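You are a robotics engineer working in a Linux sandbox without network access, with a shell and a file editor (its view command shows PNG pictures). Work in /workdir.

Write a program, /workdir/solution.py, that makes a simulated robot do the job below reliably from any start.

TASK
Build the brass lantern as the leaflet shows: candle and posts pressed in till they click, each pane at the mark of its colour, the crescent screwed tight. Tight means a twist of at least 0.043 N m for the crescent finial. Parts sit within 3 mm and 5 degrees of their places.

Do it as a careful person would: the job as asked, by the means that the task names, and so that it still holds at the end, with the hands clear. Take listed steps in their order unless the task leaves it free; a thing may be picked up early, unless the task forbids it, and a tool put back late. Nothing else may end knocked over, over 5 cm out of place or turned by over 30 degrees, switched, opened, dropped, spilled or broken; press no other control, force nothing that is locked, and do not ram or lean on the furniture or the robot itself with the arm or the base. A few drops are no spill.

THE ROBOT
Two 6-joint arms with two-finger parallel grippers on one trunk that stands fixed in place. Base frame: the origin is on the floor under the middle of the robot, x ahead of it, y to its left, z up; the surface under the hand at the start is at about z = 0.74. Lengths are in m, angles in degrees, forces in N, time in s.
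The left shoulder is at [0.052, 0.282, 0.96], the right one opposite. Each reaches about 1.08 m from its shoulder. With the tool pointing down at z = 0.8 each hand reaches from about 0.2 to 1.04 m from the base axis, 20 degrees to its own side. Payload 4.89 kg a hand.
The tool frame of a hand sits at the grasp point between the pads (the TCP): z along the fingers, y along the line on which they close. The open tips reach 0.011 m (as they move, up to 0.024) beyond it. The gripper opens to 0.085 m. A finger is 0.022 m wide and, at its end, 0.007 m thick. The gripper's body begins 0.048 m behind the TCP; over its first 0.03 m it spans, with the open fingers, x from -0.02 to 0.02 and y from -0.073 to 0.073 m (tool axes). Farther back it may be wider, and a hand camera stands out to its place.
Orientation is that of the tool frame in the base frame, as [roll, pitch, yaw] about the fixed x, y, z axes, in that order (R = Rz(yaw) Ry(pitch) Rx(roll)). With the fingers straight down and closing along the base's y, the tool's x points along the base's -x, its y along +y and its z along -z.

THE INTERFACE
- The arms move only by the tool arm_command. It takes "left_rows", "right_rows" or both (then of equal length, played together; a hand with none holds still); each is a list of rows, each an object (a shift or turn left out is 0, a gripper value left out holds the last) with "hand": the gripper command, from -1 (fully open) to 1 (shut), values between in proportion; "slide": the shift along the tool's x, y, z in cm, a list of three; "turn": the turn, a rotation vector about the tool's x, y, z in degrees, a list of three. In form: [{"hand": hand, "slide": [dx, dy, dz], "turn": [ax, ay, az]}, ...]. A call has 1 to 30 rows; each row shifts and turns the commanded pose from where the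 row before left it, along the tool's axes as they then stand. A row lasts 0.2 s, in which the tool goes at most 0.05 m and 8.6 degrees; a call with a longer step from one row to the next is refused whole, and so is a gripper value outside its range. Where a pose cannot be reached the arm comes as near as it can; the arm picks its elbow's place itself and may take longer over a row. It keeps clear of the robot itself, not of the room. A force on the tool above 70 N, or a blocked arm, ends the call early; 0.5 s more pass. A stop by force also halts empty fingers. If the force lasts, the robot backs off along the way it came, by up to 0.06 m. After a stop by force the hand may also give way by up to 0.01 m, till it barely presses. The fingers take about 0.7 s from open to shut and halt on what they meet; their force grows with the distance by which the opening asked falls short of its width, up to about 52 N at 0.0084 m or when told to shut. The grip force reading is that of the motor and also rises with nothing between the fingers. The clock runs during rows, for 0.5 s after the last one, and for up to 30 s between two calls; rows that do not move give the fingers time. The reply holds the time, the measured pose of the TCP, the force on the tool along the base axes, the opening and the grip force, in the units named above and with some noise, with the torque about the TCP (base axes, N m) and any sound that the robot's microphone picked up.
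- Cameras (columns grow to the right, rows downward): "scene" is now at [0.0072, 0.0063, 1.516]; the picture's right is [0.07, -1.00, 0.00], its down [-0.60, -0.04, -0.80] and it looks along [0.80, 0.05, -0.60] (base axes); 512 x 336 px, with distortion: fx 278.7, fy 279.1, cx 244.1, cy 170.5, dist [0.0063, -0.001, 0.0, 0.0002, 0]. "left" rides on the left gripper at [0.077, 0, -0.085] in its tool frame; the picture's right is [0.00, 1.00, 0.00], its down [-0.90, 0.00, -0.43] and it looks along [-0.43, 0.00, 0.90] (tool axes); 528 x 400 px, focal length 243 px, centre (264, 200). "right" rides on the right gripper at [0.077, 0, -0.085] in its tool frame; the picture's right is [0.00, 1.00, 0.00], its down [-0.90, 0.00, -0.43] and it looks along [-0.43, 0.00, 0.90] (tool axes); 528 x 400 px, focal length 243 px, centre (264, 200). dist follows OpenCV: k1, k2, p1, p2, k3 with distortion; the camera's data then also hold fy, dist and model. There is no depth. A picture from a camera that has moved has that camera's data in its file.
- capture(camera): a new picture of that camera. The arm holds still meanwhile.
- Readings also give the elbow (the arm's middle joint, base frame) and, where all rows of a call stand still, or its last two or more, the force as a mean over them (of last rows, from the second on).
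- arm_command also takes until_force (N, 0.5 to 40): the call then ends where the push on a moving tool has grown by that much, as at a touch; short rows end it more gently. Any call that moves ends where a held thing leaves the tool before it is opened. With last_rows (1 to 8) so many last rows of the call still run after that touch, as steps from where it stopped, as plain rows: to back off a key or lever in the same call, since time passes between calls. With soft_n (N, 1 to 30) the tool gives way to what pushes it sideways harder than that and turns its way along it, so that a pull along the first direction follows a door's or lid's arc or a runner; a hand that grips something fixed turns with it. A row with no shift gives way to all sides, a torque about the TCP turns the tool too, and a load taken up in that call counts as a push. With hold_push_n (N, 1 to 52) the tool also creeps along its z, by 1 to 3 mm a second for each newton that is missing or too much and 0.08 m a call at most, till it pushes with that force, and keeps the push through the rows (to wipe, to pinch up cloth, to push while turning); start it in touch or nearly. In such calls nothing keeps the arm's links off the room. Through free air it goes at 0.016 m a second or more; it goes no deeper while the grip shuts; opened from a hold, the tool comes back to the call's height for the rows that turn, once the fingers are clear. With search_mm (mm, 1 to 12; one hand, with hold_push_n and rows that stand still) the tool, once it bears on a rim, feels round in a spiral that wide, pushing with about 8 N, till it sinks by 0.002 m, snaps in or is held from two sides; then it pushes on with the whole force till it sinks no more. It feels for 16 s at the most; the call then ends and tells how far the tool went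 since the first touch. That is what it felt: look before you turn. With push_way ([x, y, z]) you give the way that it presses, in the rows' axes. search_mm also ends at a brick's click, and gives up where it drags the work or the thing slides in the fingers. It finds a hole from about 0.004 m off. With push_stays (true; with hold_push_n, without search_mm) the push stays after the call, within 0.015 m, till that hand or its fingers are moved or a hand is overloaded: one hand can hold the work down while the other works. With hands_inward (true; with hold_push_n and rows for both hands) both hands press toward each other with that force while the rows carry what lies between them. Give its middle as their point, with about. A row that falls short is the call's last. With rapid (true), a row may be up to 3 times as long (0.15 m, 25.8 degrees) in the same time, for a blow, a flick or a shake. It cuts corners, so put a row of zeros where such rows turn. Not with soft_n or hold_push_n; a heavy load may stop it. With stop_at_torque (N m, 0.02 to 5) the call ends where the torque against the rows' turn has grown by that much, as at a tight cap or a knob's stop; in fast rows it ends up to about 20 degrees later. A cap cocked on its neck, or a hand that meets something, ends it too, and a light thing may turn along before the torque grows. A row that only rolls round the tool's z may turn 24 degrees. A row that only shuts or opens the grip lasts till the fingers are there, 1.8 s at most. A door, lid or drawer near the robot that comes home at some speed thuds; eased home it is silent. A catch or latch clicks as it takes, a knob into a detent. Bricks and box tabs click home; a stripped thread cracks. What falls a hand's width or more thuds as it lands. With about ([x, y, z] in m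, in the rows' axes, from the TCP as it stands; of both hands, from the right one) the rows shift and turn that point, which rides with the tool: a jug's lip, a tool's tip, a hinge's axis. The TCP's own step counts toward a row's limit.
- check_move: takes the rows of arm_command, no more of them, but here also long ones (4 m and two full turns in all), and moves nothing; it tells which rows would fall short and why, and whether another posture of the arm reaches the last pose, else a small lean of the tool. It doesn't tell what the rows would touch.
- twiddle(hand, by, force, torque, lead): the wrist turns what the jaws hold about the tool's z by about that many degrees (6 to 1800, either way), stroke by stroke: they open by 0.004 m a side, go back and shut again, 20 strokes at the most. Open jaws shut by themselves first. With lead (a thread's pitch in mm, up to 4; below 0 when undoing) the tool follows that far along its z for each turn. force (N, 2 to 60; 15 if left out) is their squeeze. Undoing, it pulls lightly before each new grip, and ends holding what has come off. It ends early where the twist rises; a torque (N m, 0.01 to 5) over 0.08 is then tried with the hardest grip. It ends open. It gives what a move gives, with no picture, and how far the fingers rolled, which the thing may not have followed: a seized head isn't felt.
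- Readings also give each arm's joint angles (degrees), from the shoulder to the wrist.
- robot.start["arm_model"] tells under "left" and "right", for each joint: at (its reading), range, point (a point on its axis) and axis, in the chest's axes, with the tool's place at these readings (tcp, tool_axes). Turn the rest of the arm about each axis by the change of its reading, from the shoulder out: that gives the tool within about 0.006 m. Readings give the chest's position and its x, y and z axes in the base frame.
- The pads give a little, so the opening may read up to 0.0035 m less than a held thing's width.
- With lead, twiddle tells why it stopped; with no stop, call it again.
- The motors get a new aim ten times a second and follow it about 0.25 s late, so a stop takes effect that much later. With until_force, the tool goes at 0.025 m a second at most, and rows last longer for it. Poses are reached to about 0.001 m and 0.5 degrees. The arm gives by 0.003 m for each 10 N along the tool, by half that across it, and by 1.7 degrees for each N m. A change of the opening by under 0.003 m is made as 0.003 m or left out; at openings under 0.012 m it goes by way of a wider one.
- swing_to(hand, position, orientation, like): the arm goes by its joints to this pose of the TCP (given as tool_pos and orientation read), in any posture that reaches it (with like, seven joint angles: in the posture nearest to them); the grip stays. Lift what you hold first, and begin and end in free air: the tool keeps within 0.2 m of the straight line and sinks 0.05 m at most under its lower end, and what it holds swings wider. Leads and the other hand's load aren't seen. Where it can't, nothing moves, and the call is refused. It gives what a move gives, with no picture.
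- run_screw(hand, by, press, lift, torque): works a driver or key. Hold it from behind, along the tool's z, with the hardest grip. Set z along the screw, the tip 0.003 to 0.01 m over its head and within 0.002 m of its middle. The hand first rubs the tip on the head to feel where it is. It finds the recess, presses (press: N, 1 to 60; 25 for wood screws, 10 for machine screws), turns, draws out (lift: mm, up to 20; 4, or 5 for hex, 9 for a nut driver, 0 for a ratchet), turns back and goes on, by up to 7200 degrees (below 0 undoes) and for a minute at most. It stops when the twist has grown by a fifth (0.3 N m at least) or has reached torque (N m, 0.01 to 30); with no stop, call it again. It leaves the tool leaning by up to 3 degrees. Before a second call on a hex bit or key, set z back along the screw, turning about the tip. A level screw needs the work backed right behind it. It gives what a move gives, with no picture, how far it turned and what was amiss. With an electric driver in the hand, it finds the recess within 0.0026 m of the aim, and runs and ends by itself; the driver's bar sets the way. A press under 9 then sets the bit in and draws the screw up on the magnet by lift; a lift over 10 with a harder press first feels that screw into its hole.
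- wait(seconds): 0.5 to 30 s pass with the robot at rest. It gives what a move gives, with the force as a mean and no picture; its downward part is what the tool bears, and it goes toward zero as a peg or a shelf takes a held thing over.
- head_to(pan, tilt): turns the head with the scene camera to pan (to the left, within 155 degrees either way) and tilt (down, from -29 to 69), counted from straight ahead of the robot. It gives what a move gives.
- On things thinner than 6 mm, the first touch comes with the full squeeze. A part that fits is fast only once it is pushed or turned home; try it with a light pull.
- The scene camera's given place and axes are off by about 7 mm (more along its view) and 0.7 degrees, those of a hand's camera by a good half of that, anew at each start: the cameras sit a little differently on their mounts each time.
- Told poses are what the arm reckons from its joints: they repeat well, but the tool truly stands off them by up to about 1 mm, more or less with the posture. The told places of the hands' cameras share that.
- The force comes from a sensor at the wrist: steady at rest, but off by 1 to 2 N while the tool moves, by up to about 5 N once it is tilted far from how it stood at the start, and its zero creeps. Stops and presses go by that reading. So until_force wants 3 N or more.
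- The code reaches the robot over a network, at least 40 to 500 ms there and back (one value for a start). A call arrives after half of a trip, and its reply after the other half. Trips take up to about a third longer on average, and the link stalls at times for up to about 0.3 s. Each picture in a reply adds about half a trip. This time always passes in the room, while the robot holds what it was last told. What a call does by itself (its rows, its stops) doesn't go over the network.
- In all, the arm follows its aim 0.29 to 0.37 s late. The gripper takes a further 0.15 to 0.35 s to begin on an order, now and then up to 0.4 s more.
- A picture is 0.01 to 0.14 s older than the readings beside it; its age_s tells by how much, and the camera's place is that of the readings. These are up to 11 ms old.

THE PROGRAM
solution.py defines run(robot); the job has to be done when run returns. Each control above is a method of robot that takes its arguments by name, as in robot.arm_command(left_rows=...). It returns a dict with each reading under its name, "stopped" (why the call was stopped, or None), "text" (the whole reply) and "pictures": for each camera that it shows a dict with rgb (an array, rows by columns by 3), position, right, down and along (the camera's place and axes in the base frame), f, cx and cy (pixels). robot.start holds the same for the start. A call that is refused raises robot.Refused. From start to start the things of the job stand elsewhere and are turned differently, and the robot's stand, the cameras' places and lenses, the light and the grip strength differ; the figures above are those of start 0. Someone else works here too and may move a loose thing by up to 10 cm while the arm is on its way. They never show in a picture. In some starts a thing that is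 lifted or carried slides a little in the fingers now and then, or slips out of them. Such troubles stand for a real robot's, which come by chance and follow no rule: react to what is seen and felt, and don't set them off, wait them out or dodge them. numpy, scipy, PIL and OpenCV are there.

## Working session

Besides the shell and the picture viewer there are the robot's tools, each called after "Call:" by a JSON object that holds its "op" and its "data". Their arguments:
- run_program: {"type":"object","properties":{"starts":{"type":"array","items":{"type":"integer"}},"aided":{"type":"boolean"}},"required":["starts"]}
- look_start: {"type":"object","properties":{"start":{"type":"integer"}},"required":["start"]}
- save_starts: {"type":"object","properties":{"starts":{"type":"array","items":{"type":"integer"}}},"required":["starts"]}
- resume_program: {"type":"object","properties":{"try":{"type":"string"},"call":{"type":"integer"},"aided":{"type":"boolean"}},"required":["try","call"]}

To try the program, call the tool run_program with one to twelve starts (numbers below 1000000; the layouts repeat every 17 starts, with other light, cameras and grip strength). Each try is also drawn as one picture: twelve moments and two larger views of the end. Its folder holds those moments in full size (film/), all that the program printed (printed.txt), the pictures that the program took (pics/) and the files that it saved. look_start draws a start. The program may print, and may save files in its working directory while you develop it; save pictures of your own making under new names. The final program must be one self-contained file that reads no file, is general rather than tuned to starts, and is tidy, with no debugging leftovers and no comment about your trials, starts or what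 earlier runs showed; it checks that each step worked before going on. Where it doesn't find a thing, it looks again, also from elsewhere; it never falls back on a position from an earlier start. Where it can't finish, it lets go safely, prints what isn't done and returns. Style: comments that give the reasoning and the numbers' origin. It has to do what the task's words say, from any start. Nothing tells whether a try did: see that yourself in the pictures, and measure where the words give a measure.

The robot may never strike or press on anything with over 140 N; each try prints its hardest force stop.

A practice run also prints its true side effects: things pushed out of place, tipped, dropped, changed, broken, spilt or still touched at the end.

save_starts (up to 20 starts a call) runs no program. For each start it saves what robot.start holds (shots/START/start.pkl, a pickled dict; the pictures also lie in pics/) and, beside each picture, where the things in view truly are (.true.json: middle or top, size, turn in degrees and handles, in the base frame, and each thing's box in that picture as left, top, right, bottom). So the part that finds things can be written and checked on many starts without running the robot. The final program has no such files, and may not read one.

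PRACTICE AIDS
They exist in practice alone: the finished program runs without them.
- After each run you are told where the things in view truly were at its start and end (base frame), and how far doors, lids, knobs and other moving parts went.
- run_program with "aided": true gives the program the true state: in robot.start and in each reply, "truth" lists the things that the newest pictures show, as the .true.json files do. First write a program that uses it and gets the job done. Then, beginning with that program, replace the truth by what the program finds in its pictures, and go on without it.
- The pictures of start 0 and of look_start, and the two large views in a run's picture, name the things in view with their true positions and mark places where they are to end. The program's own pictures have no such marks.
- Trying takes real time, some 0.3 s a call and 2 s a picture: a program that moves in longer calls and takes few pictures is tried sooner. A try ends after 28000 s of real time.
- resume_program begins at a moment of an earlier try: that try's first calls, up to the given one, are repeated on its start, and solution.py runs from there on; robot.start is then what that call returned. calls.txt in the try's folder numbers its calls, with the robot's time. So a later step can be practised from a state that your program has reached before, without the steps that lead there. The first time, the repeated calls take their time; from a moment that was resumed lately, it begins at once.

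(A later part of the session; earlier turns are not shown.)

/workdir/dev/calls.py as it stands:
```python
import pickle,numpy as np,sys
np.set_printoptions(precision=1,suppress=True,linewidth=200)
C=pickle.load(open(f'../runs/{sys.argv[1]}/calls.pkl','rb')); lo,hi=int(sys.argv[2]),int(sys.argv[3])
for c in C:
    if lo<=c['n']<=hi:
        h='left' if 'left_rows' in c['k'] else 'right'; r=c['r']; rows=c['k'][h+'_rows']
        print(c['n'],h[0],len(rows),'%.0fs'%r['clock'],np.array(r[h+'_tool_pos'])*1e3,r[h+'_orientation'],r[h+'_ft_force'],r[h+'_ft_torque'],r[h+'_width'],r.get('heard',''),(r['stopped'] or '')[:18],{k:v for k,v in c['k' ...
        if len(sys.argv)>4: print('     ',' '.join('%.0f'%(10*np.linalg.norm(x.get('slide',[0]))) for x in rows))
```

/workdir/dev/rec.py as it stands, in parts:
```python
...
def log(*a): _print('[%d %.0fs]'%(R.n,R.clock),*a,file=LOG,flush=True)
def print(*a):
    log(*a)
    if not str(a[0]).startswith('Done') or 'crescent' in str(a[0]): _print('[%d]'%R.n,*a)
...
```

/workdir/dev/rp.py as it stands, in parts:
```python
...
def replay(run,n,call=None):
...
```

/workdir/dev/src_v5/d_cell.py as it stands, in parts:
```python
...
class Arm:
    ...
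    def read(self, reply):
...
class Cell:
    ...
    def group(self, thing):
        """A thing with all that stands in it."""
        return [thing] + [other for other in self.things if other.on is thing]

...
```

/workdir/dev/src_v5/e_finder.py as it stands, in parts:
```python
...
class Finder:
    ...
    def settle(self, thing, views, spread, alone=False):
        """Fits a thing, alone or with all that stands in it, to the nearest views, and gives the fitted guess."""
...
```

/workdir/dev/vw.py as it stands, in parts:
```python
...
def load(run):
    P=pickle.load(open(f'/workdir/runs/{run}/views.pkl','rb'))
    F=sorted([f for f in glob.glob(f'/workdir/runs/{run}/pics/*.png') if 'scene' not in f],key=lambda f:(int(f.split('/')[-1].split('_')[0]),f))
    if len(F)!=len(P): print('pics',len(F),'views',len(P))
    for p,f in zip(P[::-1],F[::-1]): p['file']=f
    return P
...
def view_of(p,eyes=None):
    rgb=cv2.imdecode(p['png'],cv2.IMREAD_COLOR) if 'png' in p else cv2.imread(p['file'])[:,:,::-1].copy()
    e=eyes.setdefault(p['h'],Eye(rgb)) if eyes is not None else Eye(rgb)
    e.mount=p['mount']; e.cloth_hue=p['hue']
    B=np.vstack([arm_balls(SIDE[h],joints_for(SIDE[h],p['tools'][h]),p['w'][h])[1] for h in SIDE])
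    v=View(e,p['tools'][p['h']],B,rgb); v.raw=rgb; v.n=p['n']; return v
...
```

```bash
cd /workdir; cut -c1-300 runs/027_start90/log.txt | head -50; echo; grep -n -A40 "moved pane" runs/027_start87/log.txt | cut -c1-300 | head -60
```

```text
[26 34s] search base [889.1 -70.8 754. ] [(1436, 0.75), (1437, 0.75)]
[26 34s] search post rack [832.  264.5 751.8] [(2066, 0.66)]
[26 34s] search pane rack [ 806.  -379.6  753. ] [(2081, 0.66), (2086, 0.18)]
[26 34s] search crown [1019.9  234.2  747. ] [(762, 0.9), (778, 0.89), (761, 0.81)]
[26 34s] search dome [ 947.2 -404.9  781.5] [(300, 0.86), (297, 0.6), (296, 0.85), (300, 0.8)]
[26 34s] search candle [873.9  66.3 758. ] [(311, 0.86), (191, 0.31), (244, 0.33), (312, 0.72), (312, 0.85), (173, 0.29), (193, 0.17), (196, 0.14), (262, 0.16), (228, 0.26), (213, 0.2)]
[26 34s] search finial [ 833.2 -219.2  749. ] [(268, 0.82), (270, 0.38), (268, 0.82), (268, 0.83)]
[26 34s] survey [('base', 2230, 0.72), ('post rack', 2258, 0.68), ('pane rack', 2063, 0.67), ('crown', 878, 0.92), ('dome', 308, 0.87), ('candle', 462, 0.8), ('finial', 361, 0.8)] [array([-4. , -1. ,  3.5, -0.6, -0.1, -0. ]), array([ 2.7, -2.7, -5.4,  0.1,  0.1, -0.1])] [6, 4, 5, 6, 4, 5]
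[34 60s] pick base right tilt 0 w 44.5 [] F [  0.1   0.4 -11. ]
[35 62s] STOP stopped in row 7 (right hand): the force on the tool passed its limit at 70 N (the readings are from after the stop); the commanded pose is now the measured one
[35 62s] Trying again: the right arm was stopped: stopped in row 7 (right hand): the force on the tool passed its limit at 70 N (the readings are from after the stop); the commanded pose is now the measured one.
[54 90s] search pane rack NOT FOUND []
[54 90s] search pane rack NOT FOUND []
[75 131s] search pane rack NOT FOUND []
[75 131s] search pane rack NOT FOUND []
[88 154s] search pane rack NOT FOUND []
[88 154s] search pane rack NOT FOUND []
[103 179s] search dome NOT FOUND [(218, 0.07), (189, 0.07), (205, 0.08), (201, 0.09), (155, 0.08), (191, 0.09)]
[103 179s] choose dome NOT FOUND [846.2 -30.8 751.8] axis [-0.9, 0.15, -0.41] [(201, 0.09), (139, 0.0), (137, 0.31), (154, 0.28), (146, 0.3), (177, 0.27), (136, 0.32), (179, 0.23)] truth (array([  99.8, -372.2,   29.2]), 0)
[105 184s] search dome NOT FOUND [(218, 0.07), (189, 0.07), (205, 0.08), (201, 0.09), (155, 0.08), (191, 0.09)]
[105 184s] choose dome NOT FOUND [823.8 -18.9 778.4] axis [-0.48, -0.87, -0.04] [(201, 0.09), (139, 0.0), (207, 0.39), (86, 0.17), (169, 0.3), (198, 0.28), (153, 0.39), (129, 0.36), (168, 0.3), (191, 0.26)] truth (array([ 122.2, -384.1,    2.6]), 0)
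[126 225s] search dome NOT FOUND [(163, 0.08), (192, 0.08), (201, 0.08), (196, 0.06), (175, 0.1), (233, 0.06)]
[126 225s] choose dome  [834.7 -24.3 772.3] axis [-0.45, -0.89, 0.04] [(172, 0.1), (129, 0.01), (185, 0.49), (67, 0.25), (167, 0.24), (134, 0.27), (178, 0.45), (38, 0.14), (192, 0.44), (45, 0.1)] truth (array([ 111.3, -378.7,    8.7]), 0)
[145 258s] search finial NOT FOUND [(9, 0.61), (8, 0.34), (7, 0.57), (8, 0.43), (10, 0.77), (13, 0.33)]
[145 258s] choose finial NOT FOUND [1147.1   12.3  778.2] axis [-0.2, 0.21, -0.96] [(1, 0.84), (4, 0.75), (190, 0.29), (195, 0.15), (174, 0.32), (162, 0.15), (168, 0.33), (180, 0.16), (161, 0.18), (181, 0.15)] truth None
[145 258s] search finial NOT FOUND [(9, 0.61), (8, 0.34), (7, 0.57), (8, 0.43), (10, 0.77), (13, 0.33)]
[145 258s] choose finial NOT FOUND [1148.3   11.6  777.3] axis [-0.11, 0.13, -0.99] [(155, 0.36), (170, 0.14), (190, 0.29), (195, 0.15), (174, 0.32), (162, 0.15), (168, 0.33), (180, 0.16), (161, 0.18), (181, 0.15)] truth None
[166 300s] search finial NOT FOUND [(7, 0.43), (5, 0.73), (7, 0.52), (5, 0.44), (4, 0.53), (20, 0.3)]
[166 300s] choose finial NOT FOUND [1149.3   10.2  776.6] axis [-0.07, 0.13, -0.99] [(187, 0.37), (209, 0.14), (232, 0.24), (202, 0.15), (193, 0.31), (183, 0.15), (224, 0.34), (187, 0.17), (205, 0.34), (214, 0.16)] truth None
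[166 300s] search finial NOT FOUND [(7, 0.43), (5, 0.73), (7, 0.52), (5, 0.44), (4, 0.53), (20, 0.3)]
[166 300s] choose finial NOT FOUND [1150.     9.8  776.2] axis [-0.06, 0.13, -0.99] [(185, 0.37), (210, 0.13), (232, 0.24), (202, 0.15), (193, 0.31), (183, 0.15), (224, 0.34), (187, 0.17), (205, 0.34), (214, 0.16)] truth None
[179 324s] search finial NOT FOUND [(9, 0.62), (8, 0.43), (5, 0.46), (9, 0.43), (8, 0.34), (9, 0.72)]
[179 324s] choose finial NOT FOUND [1150.    10.4  776. ] axis [-0.05, 0.09, -0.99] [(153, 0.37), (169, 0.15), (190, 0.31), (170, 0.17), (183, 0.23), (165, 0.15), (159, 0.24), (153, 0.13), (161, 0.3), (184, 0.15)] truth None
[179 324s] search finial NOT FOUND [(9, 0.62), (8, 0.43), (5, 0.46), (9, 0.43), (8, 0.34), (9, 0.72)]
[179 324s] choose finial NOT FOUND [1150.    10.4  776. ] axis [-0.05, 0.1, -0.99] [(147, 0.38), (169, 0.13), (190, 0.31), (170, 0.17), (183, 0.23), (165, 0.15), (159, 0.24), (153, 0.13), (161, 0.3), (184, 0.15)] truth None
[179 324s] Trying again: no hand can grip the dome.
[192 347s] search pane rack NOT FOUND []
[192 347s] search pane rack NOT FOUND []
[213 388s] search pane rack NOT FOUND []
[213 388s] search pane rack NOT FOUND []
[226 411s] search pane rack NOT FOUND []
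[226 411s] search pane rack NOT FOUND []
[239 433s] search finial NOT FOUND [(9, 0.53), (5, 0.62), (6, 0.51), (8, 0.39), (5, 0.35), (9, 0.68)]
[239 433s] choose finial NOT FOUND [1147.7   11.8  778.2] axis [-0.07, 0.12, -0.99] [(0, 0.0), (2, 0.79), (170, 0.26), (179, 0.16), (172, 0.33), (175, 0.15), (157, 0.37), (161, 0.15), (170, 0.3), (177, 0.16)] truth None
[239 433s] search finial NOT FOUND [(9, 0.53), (5, 0.62), (6, 0.51), (8, 0.39), (5, 0.35), (9, 0.68)]
[239 433s] choose finial NOT FOUND [1147.7   11.8  778.2] axis [-0.07, 0.12, -0.99] [(155, 0.37), (166, 0.15), (170, 0.26), (179, 0.16), (172, 0.33), (175, 0.15), (157, 0.37), (161, 0.15), (170, 0.3), (177, 0.16)] truth None
[260 477s] search finial NOT FOUND [(11, 0.51), (9, 0.4), (7, 0.5), (10, 0.49), (12, 0.6), (17, 0.34)]
[260 477s] choose finial NOT FOUND [1149.2   10.2  776.8] axis [-0.04, 0.08, -1.0] [(179, 0.36), (198, 0.15), (191, 0.27), (203, 0.18), (201, 0.32), (184, 0.14), (197, 0.31), (191, 0.16)] truth None
[260 477s] search finial NOT FOUND [(11, 0.51), (9, 0.4), (7, 0.5), (10, 0.49), (12, 0.6), (17, 0.34)]
[260 477s] choose finial NOT FOUND [1150.2    9.8  776.4] axis [-0.01, 0.07, -1.0] [(177, 0.36), (205, 0.1), (191, 0.27), (203, 0.18), (201, 0.32), (184, 0.14), (197, 0.31), (191, 0.16)] truth None

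72:[431 870s] moved pane [ 888.4 -205.3  797.8]
73-[431 870s] Trying again: the pane had to be moved to where it can be gripped well.
74-[441 886s] search pane NOT FOUND [(93, 0.15), (182, 0.02), (207, 0.04), (155, 0.01), (164, 0.28), (4, 0.0)]
75-[441 886s] choose pane NOT FOUND [ 888.2 -205.8  802.4] axis [-0.13, -0.04, 0.99] [(95, 0.17), (98, 0.19), (152, 0.3), (153, 0.3)] truth (array([-2.2,  1.8, -4.4]), 4)
76-[449 900s] search pane NOT FOUND [(131, 0.18), (312, 0.01), (345, 0.05), (272, 0.03), (300, 0.29), (9, 0.0)]
77-[449 900s] choose pane NOT FOUND [ 887.4 -206.4  803.2] axis [-0.13, -0.03, 0.99] [(134, 0.2), (127, 0.18), (280, 0.31), (253, 0.26)] truth (array([-1.4,  2.4, -5.2]), 4)
78-[475 944s] search pane NOT FOUND [(249, 0.06), (223, 0.06), (259, 0.04), (272, 0.35), (125, 0.02)]
79-[475 944s] choose pane NOT FOUND [ 886.4 -206.4  800.5] axis [-0.09, -0.01, 1.0] [(275, 0.36), (268, 0.36), (261, 0.32), (260, 0.33), (256, 0.33), (259, 0.34)] truth (array([-0.4,  2.4, -2.5]), 4)
80-[483 961s] search pane NOT FOUND [(292, 0.03), (302, 0.05), (319, 0.02), (286, 0.31), (107, 0.01)]
81-[483 961s] choose pane NOT FOUND [ 887.4 -206.   802.4] axis [-0.13, -0.04, 0.99] [(278, 0.31), (277, 0.32), (274, 0.33), (271, 0.32), (266, 0.32), (283, 0.34)] truth (array([-1.4,  2. , -4.4]), 4)
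82-[533 1044s] search pane NOT FOUND [(298, 0.04), (314, 0.06), (360, 0.04), (355, 0.38), (107, 0.12)]
83-[533 1044s] choose pane NOT FOUND [ 886.8 -205.7  798.8] axis [-0.09, -0.02, 1.0] [(355, 0.38), (352, 0.37), (355, 0.37), (357, 0.37)] truth (array([-0.8,  1.7, -0.8]), 4)
84-[541 1064s] search pane NOT FOUND [(292, 0.03), (337, 0.06), (377, 0.04), (307, 0.29), (107, 0.12)]
85-[541 1064s] choose pane NOT FOUND [ 887.  -205.9  798.6] axis [-0.08, -0.0, 1.0] [(304, 0.3), (302, 0.3), (305, 0.29), (309, 0.29), (305, 0.29), (305, 0.3)] truth (array([-1. ,  1.9, -0.6]), 4)
86-[567 1110s] search pane NOT FOUND [(248, 0.06), (222, 0.06), (251, 0.04), (278, 0.34), (118, 0.02)]
87-[567 1110s] choose pane NOT FOUND [ 886.3 -206.6  799.6] axis [-0.08, -0.01, 1.0] [(274, 0.35), (271, 0.35), (264, 0.34), (266, 0.33)] truth (array([-0.3,  2.6, -1.6]), 4)
88-[575 1127s] search pane NOT FOUND [(290, 0.03), (299, 0.04), (322, 0.02), (288, 0.31), (100, 0.02)]
89-[575 1127s] choose pane NOT FOUND [ 886.6 -206.2  804.5] axis [-0.15, -0.06, 0.99] [(278, 0.31), (279, 0.31), (276, 0.32), (269, 0.32), (286, 0.33), (274, 0.3)] truth (array([-0.6,  2.2, -6.5]), 4)
90-[575 1127s] Giving up: the pane can't be found. Not done: panes, crown, dome, crescent.
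```

```bash
cd /workdir/dev; python calls.py 027_start90 26 40; cat vw.py | head -40; cat rp.py
```

```text
27 r 1 49s [ 837.9 -202.6 1033.8] [180.0, 0.4, -80.3] [0.2, -0.4, -0.1] [0.02, 0.02, 0.01] 0.0545   {}
28 r 7 52s [885.5 -70.1 829.2] [179.9, 0.0, -59.7] [0.2, 0.0, -0.1] [-0.01, -0.01, 0.02] 0.0545   {}
30 r 1 53s [885.5 -70.4 819.4] [179.9, 0.0, -59.8] [-0.1, -0.3, 0.1] [0.03, -0.02, 0.01] 0.0545   {}
31 r 8 55s [885.3 -70.4 780.8] [179.9, 0.0, -59.8] [-0.5, 0.1, -0.2] [-0.02, -0.07, 0.01] 0.0545   {'until_force': 4}
32 r 4 56s [885.5 -69.5 775. ] [179.9, 0.0, -60.3] [-0.1, -0.3, 0.2] [0.02, -0.03, 0.02] 0.0545   {'until_force': 4}
33 r 1 59s [884.8 -69.9 774.9] [180.0, -0.2, -60.1] [-4.4, -0.7, 0.2] [0.12, -0.4, 0.13] 0.0445   {}
34 r 3 60s [885.2 -69.3 790.5] [-180.0, -0.2, -60.3] [0.1, 0.4, -11.0] [-0.03, 0.02, -0.01] 0.0445   {}
35 r 9 62s [798.4 -45.2 791.3] [179.9, -0.3, -60.2] [0.2, 0.0, 0.0] [0.0, 0.0, -0.02] 0.0352  stopped in row 7 ( {}
36 l 9 64s [778.6 226.2 964.3] [-179.9, -0.1, -145.2] [-0.7, 0.3, 0.3] [-0.05, -0.06, 0.01] 0.0853   {}
38 l 8 67s [717.4 293.8 940.6] [179.6, 15.0, 165.0] [-0.2, 0.6, 1.1] [-0.05, 0.01, 0.0] 0.0853   {}
40 l 9 70s [814.8 326.4 964.3] [-179.8, 0.3, 105.1] [0.2, -0.1, 0.3] [0.0, 0.02, 0.02] 0.0853   {}
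# viewer for recorded runs: python vw.py RUN n1 n2 ... [-s scale] [-c name]
from off import *
import sol
def load(run):
    P=pickle.load(open(f'/workdir/runs/{run}/views.pkl','rb'))
    F=sorted([f for f in glob.glob(f'/workdir/runs/{run}/pics/*.png') if 'scene' not in f],key=lambda f:(int(f.split('/')[-1].split('_')[0]),f))
    if len(F)!=len(P): print('pics',len(F),'views',len(P))
    for p,f in zip(P[::-1],F[::-1]): p['file']=f
    return P
def things_of(state,marks=None):
    T=[Thing(n,F) for n,c,F,on,d in state]
    for t,(n,c,F,on,d) in zip(T,state):
        t.on=T[on] if on is not None else None; t.colour=c; t.doubted=d
        if c: t.shape=pane_shape(c)
    return T
class E: pass
def view_of(p,eyes=None):
    rgb=cv2.imdecode(p['png'],cv2.IMREAD_COLOR) if 'png' in p else cv2.imread(p['file'])[:,:,::-1].copy()
    e=eyes.setdefault(p['h'],Eye(rgb)) if eyes is not None else Eye(rgb)
    e.mount=p['mount']; e.cloth_hue=p['hue']
    B=np.vstack([arm_balls(SIDE[h],joints_for(SIDE[h],p['tools'][h]),p['w'][h])[1] for h in SIDE])
    v=View(e,p['tools'][p['h']],B,rgb); v.raw=rgb; v.n=p['n']; return v
if __name__=='__main__':
    import argparse; a=argparse.ArgumentParser(); a.add_argument('run'); a.add_argument('n',type=int,nargs='+'); a.add_argument('-s',type=int,default=1); a.add_argument('-c'); a.add_argument('-r',type=int,default=60); a.add_argument('-k',type=int,default=2); a.add_argument('--raw',action='store_true'); a.add_argument('--next',action='store_true'); a=a.parse_args()
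    P=load(a.run); ims=[]
    for n in a.n:
        k=min(range(len(P)),key=lambda k:abs(P[k]['n']-n)); p=P[k]; v=view_of(p); T=things_of(p['state'])
        if a.next:
            k2=next(j for j in range(k,len(P)) if P[j]['n']>p['n']+1); q=P[k2]; T=things_of(q['state'])
            for h,i in q['load'].items(): T[i].frame=p['tools'][h]@inverse(q['tools'][h])@T[i].frame
        which=[t for t in T if t.name==a.c] if a.c else None
        if a.c and p['load'] and any(T[i].name==a.c for i in p['load'].values()): which=[T[i] for i in p['load'].values()]
        print(p['n'],p['h'])
        if a.c:
            c=v.project(which[0].middle[None])[0][0]; lo=(np.clip(c-a.r,0,np.array([528,400])-2*a.r)*a.s).astype(int)
            im=(cv2.resize(v.raw,None,fx=a.s,fy=a.s,interpolation=cv2.INTER_CUBIC) if a.raw else overlay(v,T,which,a.s)[::-1,::-1])[lo[1]:lo[1]+2*a.r*a.s,lo[0]:lo[0]+2*a.r*a.s][::-1,::-1]
        else: im=cv2.resize(v.raw,None,fx=a.s,fy=a.s,interpolation=cv2.INTER_CUBIC)[::-1,::-1] if a.raw else overlay(v,T,None,a.s)
        ims.append(im)
    mont(ims,'/workdir/view/a.png',min(a.k,len(ims)),1)
# rebuild a Job from a recorded view:  job=replay(run,n)
from vw import *
class Start:
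    class Refused(Exception): pass
def reading(p):
    r={}
    for h,T in p['tools'].items():
        r[h+'_tool_pos']=T[:3,3].tolist(); r[h+'_orientation']=Rotation.from_matrix(T[:3,:3]).as_euler('xyz',degrees=True).tolist(); r[h+'_width']=p['w'][h]; r[h+'_ft_force']=r[h+'_ft_torque']=[0,0,0]
    r['pictures']={h:{'rgb':np.zeros((400,528,3),np.uint8)} for h in p['tools']}
    return r
def replay(run,n,call=None):
    P=load(run); p=[p for p in P if p['n']<=n][-1]
    R=Start(); R.start=reading(p); job=Job(R); c=job.cell
    for t,(nm,col,F,on,d) in zip(c.things,p['state']):
        t.frame,t.on,t.colour=F,c.things[on] if on is not None else None,col; t.doubted=False
        if col: t.shape=pane_shape(col)
    eyes={}; V=[view_of(q,eyes) for q in P if q['n']<=26]; q=next(q for q in P if not any(s[4] for s in q['state'])); T0=things_of(q['state'])
    M=TableMap(V,T0); c.floor,c.backdrop,c.to_edge=TABLE,M.backdrop(T0),M.distance_to_edge(); ac=TableMap.YS[c.to_edge.any(0)]; c.left,c.right=max(c.left,ac.max()),min(c.right,ac.min())
    for a in c.arms:
        if a.name in p['load']: a.hold(c.things[p['load'][a.name]])
    job.P=P; job.C=pickle.load(open(f'../runs/{run}/calls.pkl','rb'))
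    return job
def goto(job,n):
    r=[c for c in job.C if c['n']<=n][-1]['r']
    for a in job.cell.arms: a.read(r)
```

```bash
cd /workdir/dev; python vw.py 027_start90 29 37 39 41 --raw; python - <<'E'
import pickle
C=pickle.load(open('/workdir/runs/027_start90/calls.pkl','rb'))
for c in C:
    if c['n'] in (35,): print(c['k']); print(c['r'])
E
grep -v "^ " ../runs/027_start90/calls.txt | sed -n 30,38p | cut -c1-300
```

```text
29 right
37 left
39 left
41 left
{'right_rows': [{'slide': [-1.334418942701926, 1.316086155132079, 0.03532765204733446], 'turn': [-7.630267509827155e-16, -0.022222222222403835, -7.086232084388697e-16]}, {'slide': [-1.3344051404718005, 1.3160861551320457, 0.0358452050250313], 'turn': [-7.767621805043673e-16, -0.02222222222240381, -5.084428287150799e-15]}, {'slide': [-1.3343911375093498, 1.316086155132068, 0.03636275261058586], 'turn': [-7.964503075846142e-16, -0.022222222222403828, -1.6917402474536153e-15]}, {'slide': [-1.3343769338166112, 1.316086155132068, 0.03688029472614929], 'turn': [-7.655010846983994e-16, -0.022222222222403866, -7.284545796556219e-16]}, {'slide': [-1.334362529395755, 1.3160861551321013, 0.03739783129387275], 'turn': [-7.659274401636094e-16, -0.022222222222403866, 2.962361948397103e-15]}, {'slide': [-1.334347924248891, 1.3160861551320235, 0.03791536223590741], 'turn': [-7.798164661996244e-16, -0.02222222222240381, -6.949720262351814e-16]}, {'slide': [-1.3343331183783558, 1.316086155132068, 0.038432887474415534], 'turn': [-7.842176998940849e-16, -0.022222222222403845, -4.7298082564430015e-15]}, {'slide': [-1.3343181117862146, 1.316086155132068, 0.03895040693148166], 'turn': [-7.82097228947418e-16, -0.022222222222403804, 5.095377154996788e-15]}, {'slide': [-1.3343029044748433, 1.316086155132068, 0.039467920529323575], 'turn':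 [-7.770934147643838e-16, -0.02222222222240385, -3.954452077339439e-17]}]}
{'stopped': 'stopped in row 7 (right hand): the force on the tool passed its limit at 70 N (the readings are from after the stop); the commanded pose is now the measured one', 'clock': 62.0, 'left_tool_pos': [0.5499, 0.3402, 1.0189], 'left_orientation': [-179.7, -0.1, -180.0], 'left_ft_force': [-0.2, -0.1, -0.2], 'left_ft_torque': [0.01, -0.03, -0.01], 'left_width': 0.0853, 'left_finger_force': 0.0, 'left_joint angles': [-6.5, 0.8, 0.0, 107.6, 108.3, 89.7, -6.6], 'left_elbow': [0.067, 0.414, 1.385], 'right_tool_pos': [0.7984, -0.0452, 0.7913], 'right_orientation': [179.9, -0.3, -60.2], 'right_ft_force': [0.2, 0.0, 0.0], 'right_ft_torque': [0.0, 0.0, -0.02], 'right_width': 0.0352, 'right_finger_force': 0.1, 'right_joint angles': [17.7, 57.4, 0.0, 56.1, 113.5, 90.3, -102.1], 'right_elbow': [0.3989, -0.305, 1.1891], "right joints allow a turn about the tool's z of": [270.0, -70.0], 'chest position': [-0.0, -0.0001, 0.96], 'chest axes': [[1.0, 0.0, 0.0], [0.0, 1.0, 0.0], [0.0, 0.0, 1.0]], 'head pan, tilt': [-3.2, 40.9], 'stops so far': '1, the hardest at 70 N', 'stopped in row 7 (right hand)': 'the force on the tool passed its limit at 70 N (the readings are from after the stop); the commanded pose is now the measured one'}
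30 52.6 s arm_command
31 54.9 s arm_command
32 56.5 s arm_command
33 58.6 s arm_command
34 60.0 s arm_command
35 62.0 s arm_command
36 64.5 s arm_command
37 64.6 s capture
38 67.0 s arm_command
```

View /workdir/view/a.png

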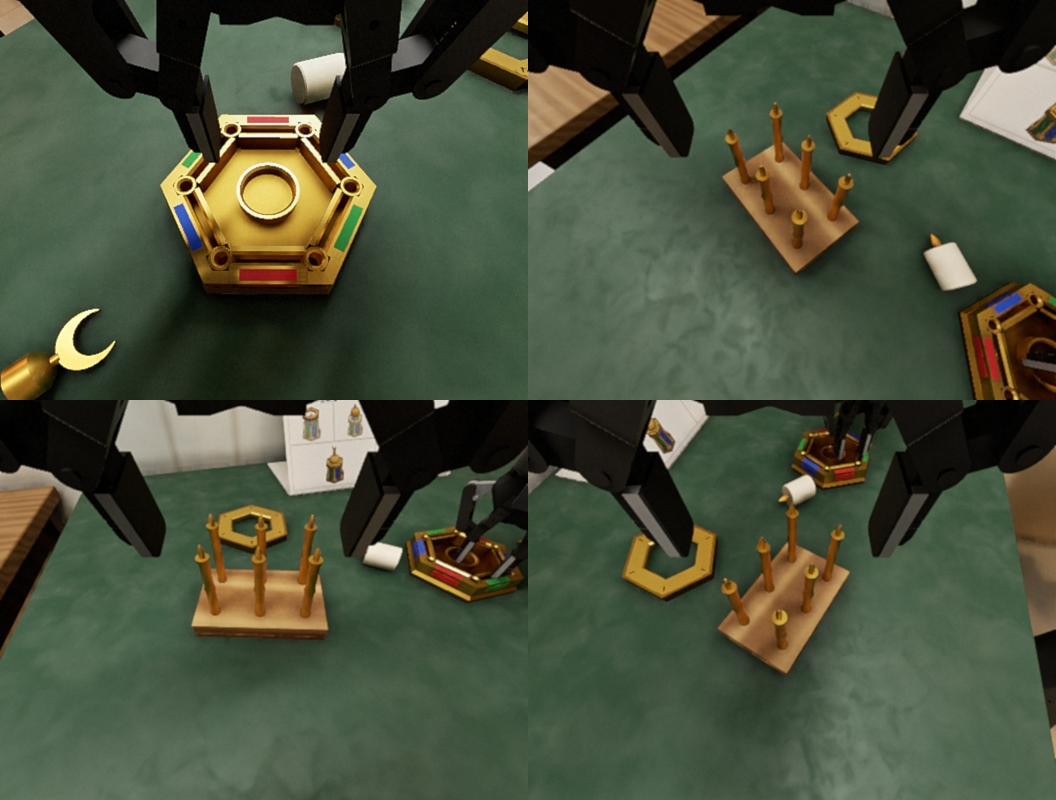

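```bash
cd /workdir/dev; sed -n 60,73p ../runs/027_start87/log.txt | cut -c1-250; python calls.py 027_start87 416 432; python vw.py 027_start87 433 435 437 439 441 445 -k 3
```

```text
[357 703s]  check pane 1.5 [[('pane', 39, 0.72), ('base', 810, 0.65)]] truth (array([-0.1, -0.1, -0.1]), 3)
[364 719s] pick pane right tilt 0 w 4.3 [] F [-0.6 -0.6 -1.1]
[368 729s]  measure True rough [-0.8 -0.1  0.3  0.1  0.1  0.1] base [ 0.3 -0.3  0.1] 155/0.85 154/0.86 138/0.69 139/0.68 154/0.86 154/0.86 156/0.85 156/0.47 132/0.34 196/0.23 [('base', 885, 0.61)] truth (array([-0.7,  1. ,  0.3]), 0)
[372 737s]  measure True fine [ 0. -0. -0.  0.  0.  0.] base [ 0.1  0.1 -0.1] 65/0.70 [('base', 857, 0.63)] truth (array([-0.7,  1.4, -0.4]), 0)
[380 752s]  press (np.True_, False) start [0.6 0.6] (-0.2 1.0 0.2|-1 0 5) (-0.1 1.0 0.2|0 0 3)
[385 758s]  check pane 0.7 [[('pane', 55, 0.71), ('base', 866, 0.63)]] truth (array([-0.3,  1.8,  0.7]), 0)
[392 774s] pick pane right tilt 0 w 4.3 [] F [-0.4 -0.4 -0.8]
[398 802s]  measure True rough [-0.7 -0.   0.5  0.1  0.5 -0.2] base [ 1.2 -0.5  0.1] 130/0.82 130/0.81 117/0.75 114/0.74 127/0.83 129/0.81 124/0.80 141/0.43 122/0.62 147/0.24 [('base', 887, 0.6)] truth (array([-0.9,  0.4, -0.5]), 0)
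[402 811s]  measure True fine [ 0.3  0.1  0.4  0.  -0.2 -0. ] base [-0.2  0.4  0.1] 55/0.74 [('base', 817, 0.59)] truth (array([-0.9,  1.1, -0.8]), 1)
[410 827s]  press (np.True_, False) start [0.1 0.4] (-0.2 0.5 0.9|-1 -1 5) (-0.1 0.5 0.9|-1 -1 5)
[415 833s]  check pane 0.7 [[('pane', 47, 0.76), ('base', 814, 0.57)]] truth (array([-1.7,  0.7,  0.4]), 0)
[423 852s] pick pane right tilt 34 w 40.8 [] F [-0.7 -0.1 -1.5]
[431 870s] moved pane [ 888.4 -205.3  797.8]
[431 870s] Trying again: the pane had to be moved to where it can be gripped well.
416 r 20 840s [ 911.2 -202.6  842.4] [179.9, 33.9, -172.1] [-0.5, 0.5, -0.4] [-0.03, -0.1, 0.0] 0.018   {}
417 r 1 842s [ 911.4 -202.4  842.6] [180.0, 33.9, -172.1] [-0.7, 0.4, -0.3] [-0.03, -0.12, 0.0] 0.052   {}
419 r 1 843s [ 917.2 -201.2  835.3] [-180.0, 33.8, -172.1] [-0.5, -0.3, 0.1] [0.04, -0.08, 0.05] 0.052   {}
420 r 8 846s [ 938.4 -198.1  803.3] [-180.0, 33.8, -172.6] [-0.9, 0.0, -0.3] [0.03, -0.14, 0.02] 0.052   {'until_force': 4}
421 r 3 847s [ 941.4 -198.4  798.7] [-179.9, 34.3, -172.5] [-0.5, 0.2, -0.2] [0.0, -0.1, 0.01] 0.052   {'until_force': 4}
422 r 1 850s [ 941.4 -198.3  798.7] [-179.9, 34.3, -172.5] [-0.5, 0.1, 0.3] [0.0, -0.08, 0.03] 0.0408   {}
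423 r 8 852s [ 941.4 -198.7  844.7] [-179.9, 34.3, -172.5] [-0.7, -0.1, -1.5] [0.03, -0.2, 0.02] 0.0408   {}
424 r 4 854s [ 877.5 -206.8  831.4] [180.0, 34.0, -172.6] [0.0, 0.0, -0.7] [0.03, -0.05, 0.03] 0.0408   {}
425 r 1 855s [ 877.5 -206.5  830.3] [180.0, 34.0, -172.6] [-0.2, 0.0, -0.8] [0.03, -0.08, 0.03] 0.0408   {}
426 r 1 856s [ 878.4 -206.5  830.9] [180.0, 34.0, -172.6] [-0.4, -0.1, -0.8] [0.04, -0.1, 0.03] 0.0408   {}
427 r 1 857s [ 878.3 -206.6  830.7] [-180.0, 34.0, -172.1] [-0.2, 0.2, -0.8] [0.01, -0.09, 0.01] 0.0408   {}
428 r 25 863s [ 878.1 -206.8  798.8] [-179.9, 34.0, -172.5] [0.1, -0.1, 0.3] [0.03, -0.09, 0.04] 0.0408  stopped in row 25  {'until_force': 4.0}
429 r 10 866s [ 878.1 -206.8  798.8] [-180.0, 34.0, -172.6] [-0.6, 0.0, 0.0] [0.04, -0.09, 0.02] 0.0456   {}
430 r 1 868s [ 878.1 -206.8  798.8] [-180.0, 34.0, -172.6] [-0.5, -0.1, -0.1] [0.04, -0.1, 0.02] 0.0516   {}
431 r 5 870s [ 847.4 -211.1  844.1] [-180.0, 34.0, -172.6] [-0.4, 0.1, -0.6] [0.03, -0.12, 0.01] 0.0516   {}
432 r 12 873s [ 550.  -340.5 1019.8] [179.8, -0.1, -179.9] [-0.2, -0.3, -0.4] [0.06, -0.04, -0.01] 0.0516   {}
435 right
435 right
437 right
439 right
441 right
445 right
```

View /workdir/view/a.png

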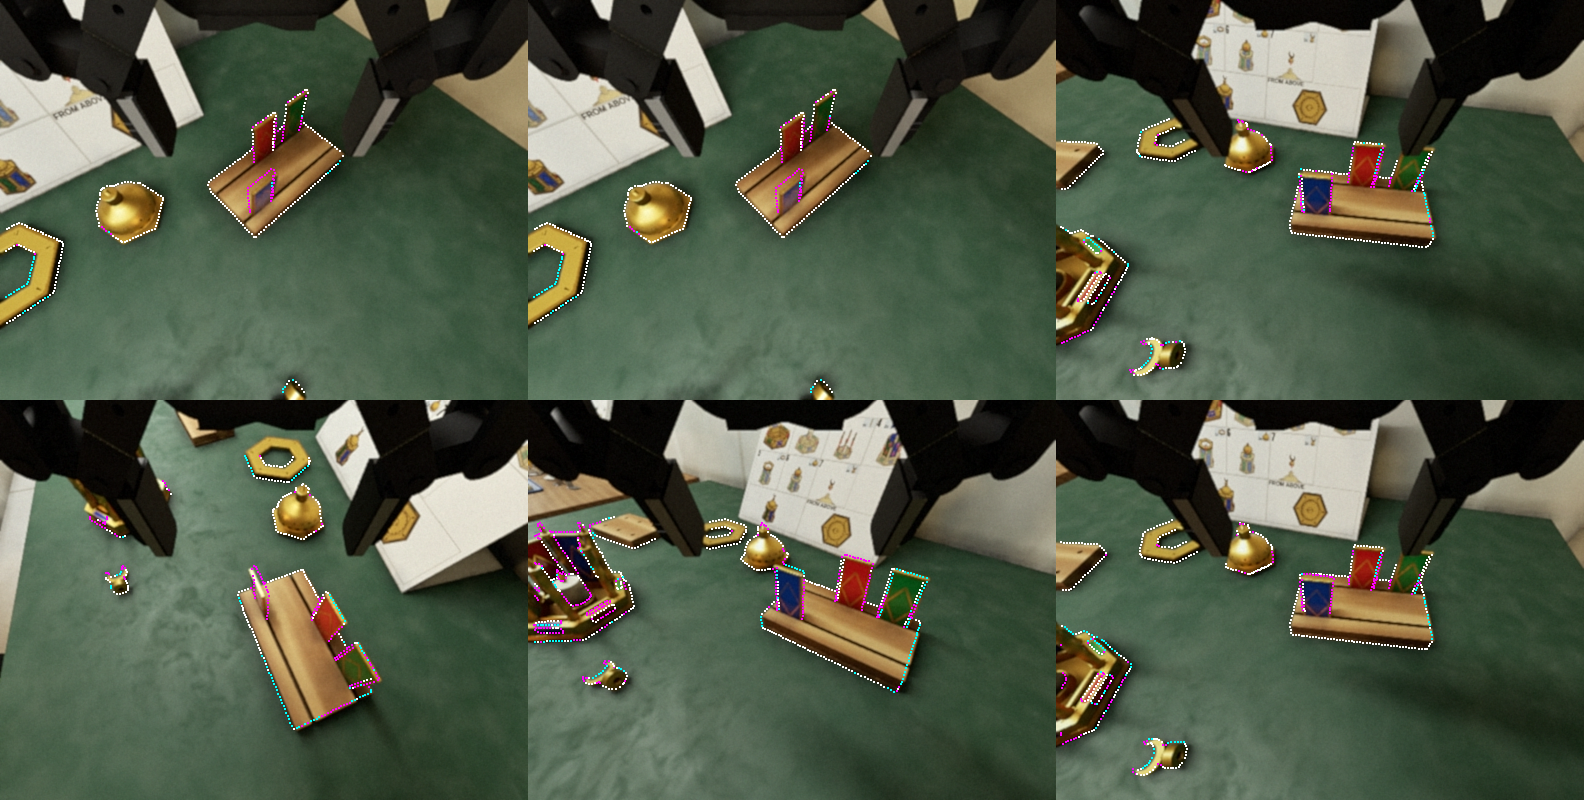

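```bash
cd /workdir; python - <<'E'
import glob,re,ast,numpy as np
for kind in('post','pane'):
    S=[]
    for f in sorted(glob.glob('runs/02[4-7]_*/log.txt')):
        L=open(f).read().split('\n')
        for i,l in enumerate(L):
            m=re.match(r'\[(\d+) \d+s\] search %s (?!rack).*(\[\(.*\)\])$'%kind,l)
            if m and 'truth' in L[i+1] and L[i+1].rstrip().endswith('90)'):
                T=ast.literal_eval(m.group(2)); S.append((f[5:16],m.group(1),T[-4:]))
    print(kind,len(S))
    for s in S[::3]: print('  ',s)
E
```

```text
post 40
   ('025_start71', '191', [(205, 0.89), (96, 0.05), (152, 0.09), (58, 0.06)])
   ('025_start72', '385', [(142, 0.09), (158, 0.06), (194, 0.04), (46, 0.26)])
   ('025_start73', '320', [(108, 0.09), (109, 0.12), (96, 0.11), (31, 0.0)])
   ('025_start74', '196', [(216, 0.78), (224, 0.75), (19, 0.0), (57, 0.01)])
   ('025_start74', '420', [(200, 0.05), (120, 0.05), (66, 0.03), (87, 0.07)])
   ('025_start75', '308', [(91, 0.14), (161, 0.12), (175, 0.04), (50, 0.1)])
   ('025_start76', '408', [(6, 0.04), (71, 0.06), (53, 0.01), (108, 0.01)])
   ('025_start77', '192', [(160, 0.87), (153, 0.9), (37, 0.0), (48, 0.11)])
   ('025_start77', '467', [(112, 0.07), (136, 0.05), (156, 0.03), (59, 0.01)])
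   ('025_start80', '196', [(215, 0.61), (99, 0.07), (38, 0.14), (83, 0.01)])
   ('025_start80', '467', [(120, 0.05), (108, 0.07), (111, 0.05), (44, 0.05)])
   ('025_start81', '469', [(150, 0.07), (159, 0.07), (150, 0.08), (29, 0.32)])
   ('026_start85', '128', [(187, 0.94), (185, 0.87), (176, 0.71), (125, 0.12)])
   ('027_start97', '133', [(217, 0.63), (231, 0.58), (18, 0.08), (47, 0.06)])
pane 29
   ('024_start57', '519', [(167, 0.02), (268, 0.05), (196, 0.04), (90, 0.12)])
   ('024_start63', '559', [(76, 0.01), (61, 0.07), (13, 0.05), (0, 0.0)])
   ('025_start72', '558', [(205, 0.06), (197, 0.05), (177, 0.06), (74, 0.02)])
   ('025_start76', '699', [(260, 0.48), (34, 0.0), (71, 0.05), (68, 0.18)])
   ('025_start77', '831', [(333, 0.13), (333, 0.1), (318, 0.07), (226, 0.01)])
   ('025_start79', '463', [(46, 0.04), (100, 0.08), (158, 0.08), (86, 0.11)])
   ('025_start80', '544', [(208, 0.15), (205, 0.17), (180, 0.07), (56, 0.09)])
   ('025_start84', '441', [(186, 0.16), (211, 0.17), (147, 0.05), (92, 0.05)])
   ('025_start84', '608', [(21, 0.0), (22, 0.01), (7, 0.05), (54, 0.04)])
   ('026_start85', '72', [(304, 0.9), (305, 0.9), (305, 0.9), (20, 0.37)])
```

```bash
cd /workdir/dev; export OMP_NUM_THREADS=1 OPENBLAS_NUM_THREADS=1; cat > t41.py <<'E'
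from rp import *
for run in sys.argv[1:]:
    job=replay(run,30); f=job.finder; eyes={}; V=[view_of(p,eyes) for p in job.P if p['n']<=26]
    print(run,[np.round([f.settle(p,V,(1.5,1.5,1.5,2,2,2)).support for p in G],2).tolist() for G in(f.posts,f.panes)])
E
python t41.py $(cd ../runs; ls -d 027_*)
```

```text
027_start101 [[0.49, 0.5, 0.58, 0.32, 0.27, 0.46], [0.64, 0.55, 0.53, 0.6, 0.41, 0.4]]
027_start87 [[0.7, 0.66, 0.73, 0.59, 0.58, 0.65], [0.65, 0.51, 0.5, 0.46, 0.46, 0.48]]
027_start88 [[0.77, 0.68, 0.75, 0.66, 0.57, 0.6], [0.87, 0.71, 0.65, 0.69, 0.55, 0.55]]
027_start89 [[0.5, 0.57, 0.59, 0.5, 0.41, 0.48], [0.65, 0.59, 0.57, 0.49, 0.43, 0.42]]
027_start90 [[0.62, 0.52, 0.59, 0.48, 0.4, 0.44], [0.64, 0.52, 0.62, 0.53, 0.39, 0.39]]
027_start91 [[0.51, 0.47, 0.49, 0.43, 0.29, 0.45], [0.67, 0.54, 0.56, 0.64, 0.42, 0.39]]
027_start92 [[0.75, 0.68, 0.58, 0.72, 0.62, 0.67], [0.66, 0.6, 0.58, 0.62, 0.49, 0.54]]
027_start93 [[0.77, 0.73, 0.76, 0.72, 0.69, 0.7], [0.56, 0.58, 0.57, 0.48, 0.34, 0.42]]
027_start94 [[0.7, 0.63, 0.7, 0.59, 0.58, 0.59], [0.71, 0.59, 0.58, 0.6, 0.41, 0.52]]
027_start95 [[0.71, 0.75, 0.74, 0.61, 0.43, 0.54], [0.72, 0.61, 0.62, 0.67, 0.55, 0.61]]
027_start96 [[0.66, 0.81, 0.85, 0.55, 0.68, 0.8], [0.77, 0.57, 0.6, 0.67, 0.48, 0.6]]
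027_start97 [[0.66, 0.67, 0.71, 0.57, 0.57, 0.56], [0.73, 0.64, 0.55, 0.68, 0.44, 0.6]]
```

```bash
cd /workdir; grep -B7 -A14 "isn't seen in its place" runs/027_start88/log.txt | cut -c1-330; echo; grep -B6 -A8 "didn't go in" runs/027_start94/log.txt | cut -c1-330; echo;  grep -B3 -A10 "slipped out" runs/027_start96/log.txt | cut -c1-260
```

```text
[441 928s]  measure True fine [-0.2  0.   0.3  0.   0.   0. ] base [ 0.  -0.9  0.3] 70/0.62 [('base', 1030, 0.58)] truth (array([ 0. , -0.2,  0.4]), 1)
[449 945s]  press (np.True_, False) start [-0.2 -0.9] (-0.0 -0.2 0.1|-1 0 5) (-0.0 -0.2 0.1|-1 -0 5)
[454 952s]  check pane 0.6 [[('pane', 67, 0.53), ('base', 1001, 0.6)]] truth (array([-1.2, -0.3,  0.8]), 0)
[461 968s] pick pane right tilt 0 w 4.5 [] F [-0.4  0.6 -0.5]
[466 983s]  measure True rough [ 0.9 -0.  -1.1 -0.1 -0.7 -0. ] base [ 0.4  0.5 -0.3] 120/0.60 119/0.63 120/0.62 111/0.49 119/0.61 120/0.60 119/0.56 119/0.62 73/0.08 175/0.23 [('base', 1196, 0.63)] truth (array([0.3, 0. , 1.2]), 0)
[470 993s]  measure False fine [ 0.  0. -0. -0.  0.  0.] base [-0.3 -0.1  0.1] 58/0.31 [('base', 1059, 0.6)] truth (array([ 1. , -0.3,  1.3]), 1)
[477 1008s]  press (np.True_, False) start [-1.   0.4] (-0.7 -0.3 -1.2|1 -0 3)
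[482 1014s] Trying again: the pane isn't seen in its place.
[491 1035s] search pane [586.2  43.2 801.8] [(22, 0.0), (22, 0.0), (22, 0.0), (23, 0.0), (23, 0.0), (25, 0.01), (54, 0.6)]
[499 1051s] pick pane left tilt 1 w 4.5 [] F [-0.9  0.5 -1. ]
[504 1060s]  measure True rough [ 0.4  0.1  0.1 -0.   0.2  0. ] base [ 1.  -0.1 -0.2] 125/0.65 125/0.63 116/0.58 117/0.56 123/0.66 125/0.65 104/0.55 132/0.41 102/0.31 150/0.32 [('base', 903, 0.55)] truth (array([ 0.2, -0.8, -0.1]), 0)
[508 1069s]  measure False fine [0. 0. 0. 0. 0. 0.] base [-0.4 -0.5  0.1] 57/0.15 [('base', 822, 0.57)] truth (array([-0. , -0.7, -0. ]), 0)
[516 1085s]  press (np.True_, False) start [ 0.6 -0.2] (0.6 -0.7 0.2|-2 1 5) (-0.4 0.3 0.3|-0 -0 4)
[521 1092s]  check pane 0.6 [[('pane', 38, 0.21), ('base', 800, 0.6)]] truth (array([-0.6, -0.5,  0.1]), 0)
[521 1092s] Done: panes.
[521 1092s] cpu 146 mem 211
[529 1109s] pick crown left tilt 24 w 26.1 [] F [-0.4 -0.6 -0.7]
[532 1122s]  measure True rough [ 0.1  0.6  1.1  0.5 -0.1  0.3] base [0.1 0.6 0.4] 292/0.66 294/0.66 296/0.21 303/0.16 295/0.65 295/0.66 295/0.60 295/0.21 257/0.15 285/0.06 [('base', 961, 0.51)] truth (array([ 0.5, -0.6, -0.8]), 0)
[536 1131s]  measure True fine [-0.1  0.1 -0.  -0.   0.  -0.1] base [ 0.  -0.1 -0.1] 278/0.67 [('base', 780, 0.65)] truth (array([ 0.9, -1.5, -0.9]), 0)
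[541 1144s]  press (np.True_, False) start [-0.2  0.2] (0.2 -0.0 1.0|-1 0 5) (0.2 -0.0 1.0|-0 -0 1)
[546 1150s]  check crown 0.5 [[('crown', 301, 0.81), ('base', 630, 0.71)]] truth (array([ 0.3, -1.1, -0.2]), 0)
[546 1150s] Done: crown.

[334 612s]  press (np.True_, False) start [-0.4  0.7] (0.3 0.6 0.8|-3 -0 5) (0.1 0.6 0.8|-2 0 3)
[339 617s]  check pane 0.6 [[('pane', 43, 0.68), ('base', 809, 0.63)]] truth (array([-0.3, -0.3,  0.2]), 0)
[346 630s] pick pane right tilt 0 w 4.3 [] F [-0.2 -0.5 -1.6]
[352 649s]  measure True rough [ 2.5 -0.4 -1.  -0.3 -1.   0.2] base [-0.7 -0.4  0.1] 115/0.72 117/0.73 114/0.64 119/0.60 116/0.73 120/0.72 113/0.75 118/0.54 98/0.26 145/0.28 [('base', 905, 0.6)] truth (array([-0.8,  0.2,  1.6]), 0)
[356 656s]  measure True fine [-0.9 -0.1  0.3 -0.   0.2  0. ] base [-0.1  0.4  0.2] 47/0.59 [('base', 804, 0.62)] truth (array([-0.1,  0.6,  0.4]), 1)
[366 671s]  press (False, False) start [0.  0.1] (-0.3 0.2 15.1|-0 -0 5) (-0.1 0.2 15.1|-0 -0 7) (0.0 0.2 15.0|-1 -0 10) (-0.5 0.2 15.1|0 -0 5)
[368 674s] Trying again: the pane didn't go in.
[371 676s]  measure True rough [-0.3  0.1  0.7  0.   0.2 -0.1] base [ 0.5 -0.2 -0.2] 118/0.69 108/0.64 103/0.66 103/0.55 117/0.69 105/0.65 112/0.69 135/0.48 99/0.24 140/0.28 [('base', 899, 0.6)] truth (array([-0.2, -0.4,  0.2]), 1)
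[375 683s]  measure True fine [-0.2  0.  -0.3  0.   0.1  0. ] base [-0.3  0.2  0.2] 55/0.53 [('base', 820, 0.61)] truth (array([0.4, 0.2, 0.3]), 0)
[383 698s]  press (np.True_, False) start [0.2 0.2] (0.2 0.5 -0.3|-1 -0 4) (0.2 0.5 -0.3|-0 -0 5)
[388 704s]  check pane 0.8 [[('pane', 35, 0.72), ('base', 778, 0.64)]] truth (array([ 0.1, -0. ,  0.4]), 0)
[395 719s] pick pane right tilt 0 w 4.3 [] F [-0.1 -0.3 -1.1]
[399 730s]  measure True rough [-0.2  0.4  0.2  0.2  0.1  0.1] base [1.5 0.5 0.2] 139/0.75 118/0.68 119/0.68 116/0.68 138/0.76 138/0.75 130/0.34 139/0.50 125/0.28 152/0.28 [('base', 898, 0.67)] truth (array([ 0.6, -0.7, -0.6]), 0)
[403 738s]  measure True fine [ 0.2 -0.   0.1 -0.  -0.1 -0. ] base [-0.2  0.2  0. ] 56/0.56 [('base', 855, 0.62)] truth (array([ 0.4, -0.9, -0.3]), 0)
[411 752s]  press (np.True_, False) start [ 0.6 -0.4] (0.6 0.3 0.4|-2 0 5) (0.9 0.2 0.4|-1 0 5)

[293 532s]  check post 0.9 [[('post', 54, 0.96), ('base', 910, 0.71)]] truth (array([0.4, 0.8, 0. ]), 0)
[300 546s] pick post left tilt 0 w 12.7 [] F [ 0.9 -0.1 -0.5]
[301 551s] STOP stopped in row 12 (left hand): the held thing left the tool; the commanded pose is now the measured one
[301 551s] Trying again: the post slipped out of the left hand.
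[311 566s] search post [685.7 286.7 746.8] [(273, 0.95), (270, 0.9), (159, 0.05), (214, 0.04), (155, 0.04), (187, 0.05), (217, 0.04), (85, 0.03), (51, 0.2)]
[311 566s] choose post  [685.7 286.8 746.8] axis [-0.87, -0.49, -0.0] [(270, 0.97), (268, 0.93), (36, 0.44), (39, 0.42), (33, 0.47), (37, 0.44), (42, 0.12), (42, 0.16)] truth (array([ 0.3,  0.2, -0.8]), 90)
[319 579s] choose post  [686.  286.4 746.8] axis [-0.87, -0.49, -0.0] [(456, 0.95), (453, 0.79)] truth (array([-0. ,  0.6, -0.8]), 90)
[327 594s] pick post left tilt 0 w 12.7 [] F [ 0.9 -0.3 -0.6]
[328 602s] STOP stopped in row 7 (left hand): the held thing left the tool; the commanded pose is now the measured one
[328 602s] Trying again: the post slipped out of the left hand.
[338 618s] search post [659.1 212.2 746.8] [(221, 0.95), (224, 0.92), (117, 0.05), (61, 0.03), (43, 0.02), (134, 0.04), (114, 0.03), (76, 0.04), (100, 0.19)]
[338 618s] choose post  [659.3 212.  746.8] axis [-0.7, -0.71, 0.0] [(221, 0.96), (233, 0.93), (159, 0.28), (142, 0.32)] truth (array([-0.3,  1. , -0.8]), 90)
[346 633s] choose post  [659.2 212.7 746.8] axis [-0.7, -0.71, 0.0] [(459, 0.92), (463, 0.77)] truth (array([-0.2,  0.3, -0.8]), 90)
[354 647s] pick post left tilt 0 w 12.4 [] F [ 0.7 -0.8 -0.6]
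[359 659s]  measure True rough [-0.1 -0.  -0.2 -0.  -0.   0.1] base [-0.  0. -0.] 85/0.68 81/0.70 110/0.37 133/0.14 82/0.70 79/0.41 84/0.67 72/0.38 103/0.16 57/0.18 [] truth (array([ 0.5,  0.9, -0.9]), 45)
[363 666s]  close post True [(29.2, [4.4, 0.6, -3.0]), (29.2, [4.4, 0.3, -2.7]), (12.4, [4.2, 0.6, -2.5])]
[371 681s]  measure True rough [-0.2  0.1 -0.  -0.   0.2 -0.3] base [ 0.2  0.4 -0. ] 80/0.81 80/0.83 82/0.62 77/0.63 81/0.81 75/0.79 74/0.27 83/0.33 50/0.06 80/0.29 [('base', 987, 0.77)] truth (array([-0.2, -0.1, -0.9]), 1)
[375 687s]  measure True fine [ 0.2 -0.1  0.1 -0.1 -0.1 -0. ] base [ 0.3  0.1 -0. ] 52/0.89 [('base', 1107, 0.77)] truth (array([-0.6,  0.1, -1.4]), 0)
[386 705s]  press (np.True_, True) start [0.3 0.2] (0.4 0.5 1.8|0 -0 4) (0.5 0.7 1.7|-0 -0 7) (0.8 0.4 1.6|-0 0 10) (0.1 0.1 0.6|-2 -2 12) (0.1 0.1 0.6|-1 -1 7)
[391 712s]  check post 0.6 [[('post', 59, 0.83), ('base', 982, 0.78)]] truth (array([-0.3,  0.1,  0. ]), 0)
```

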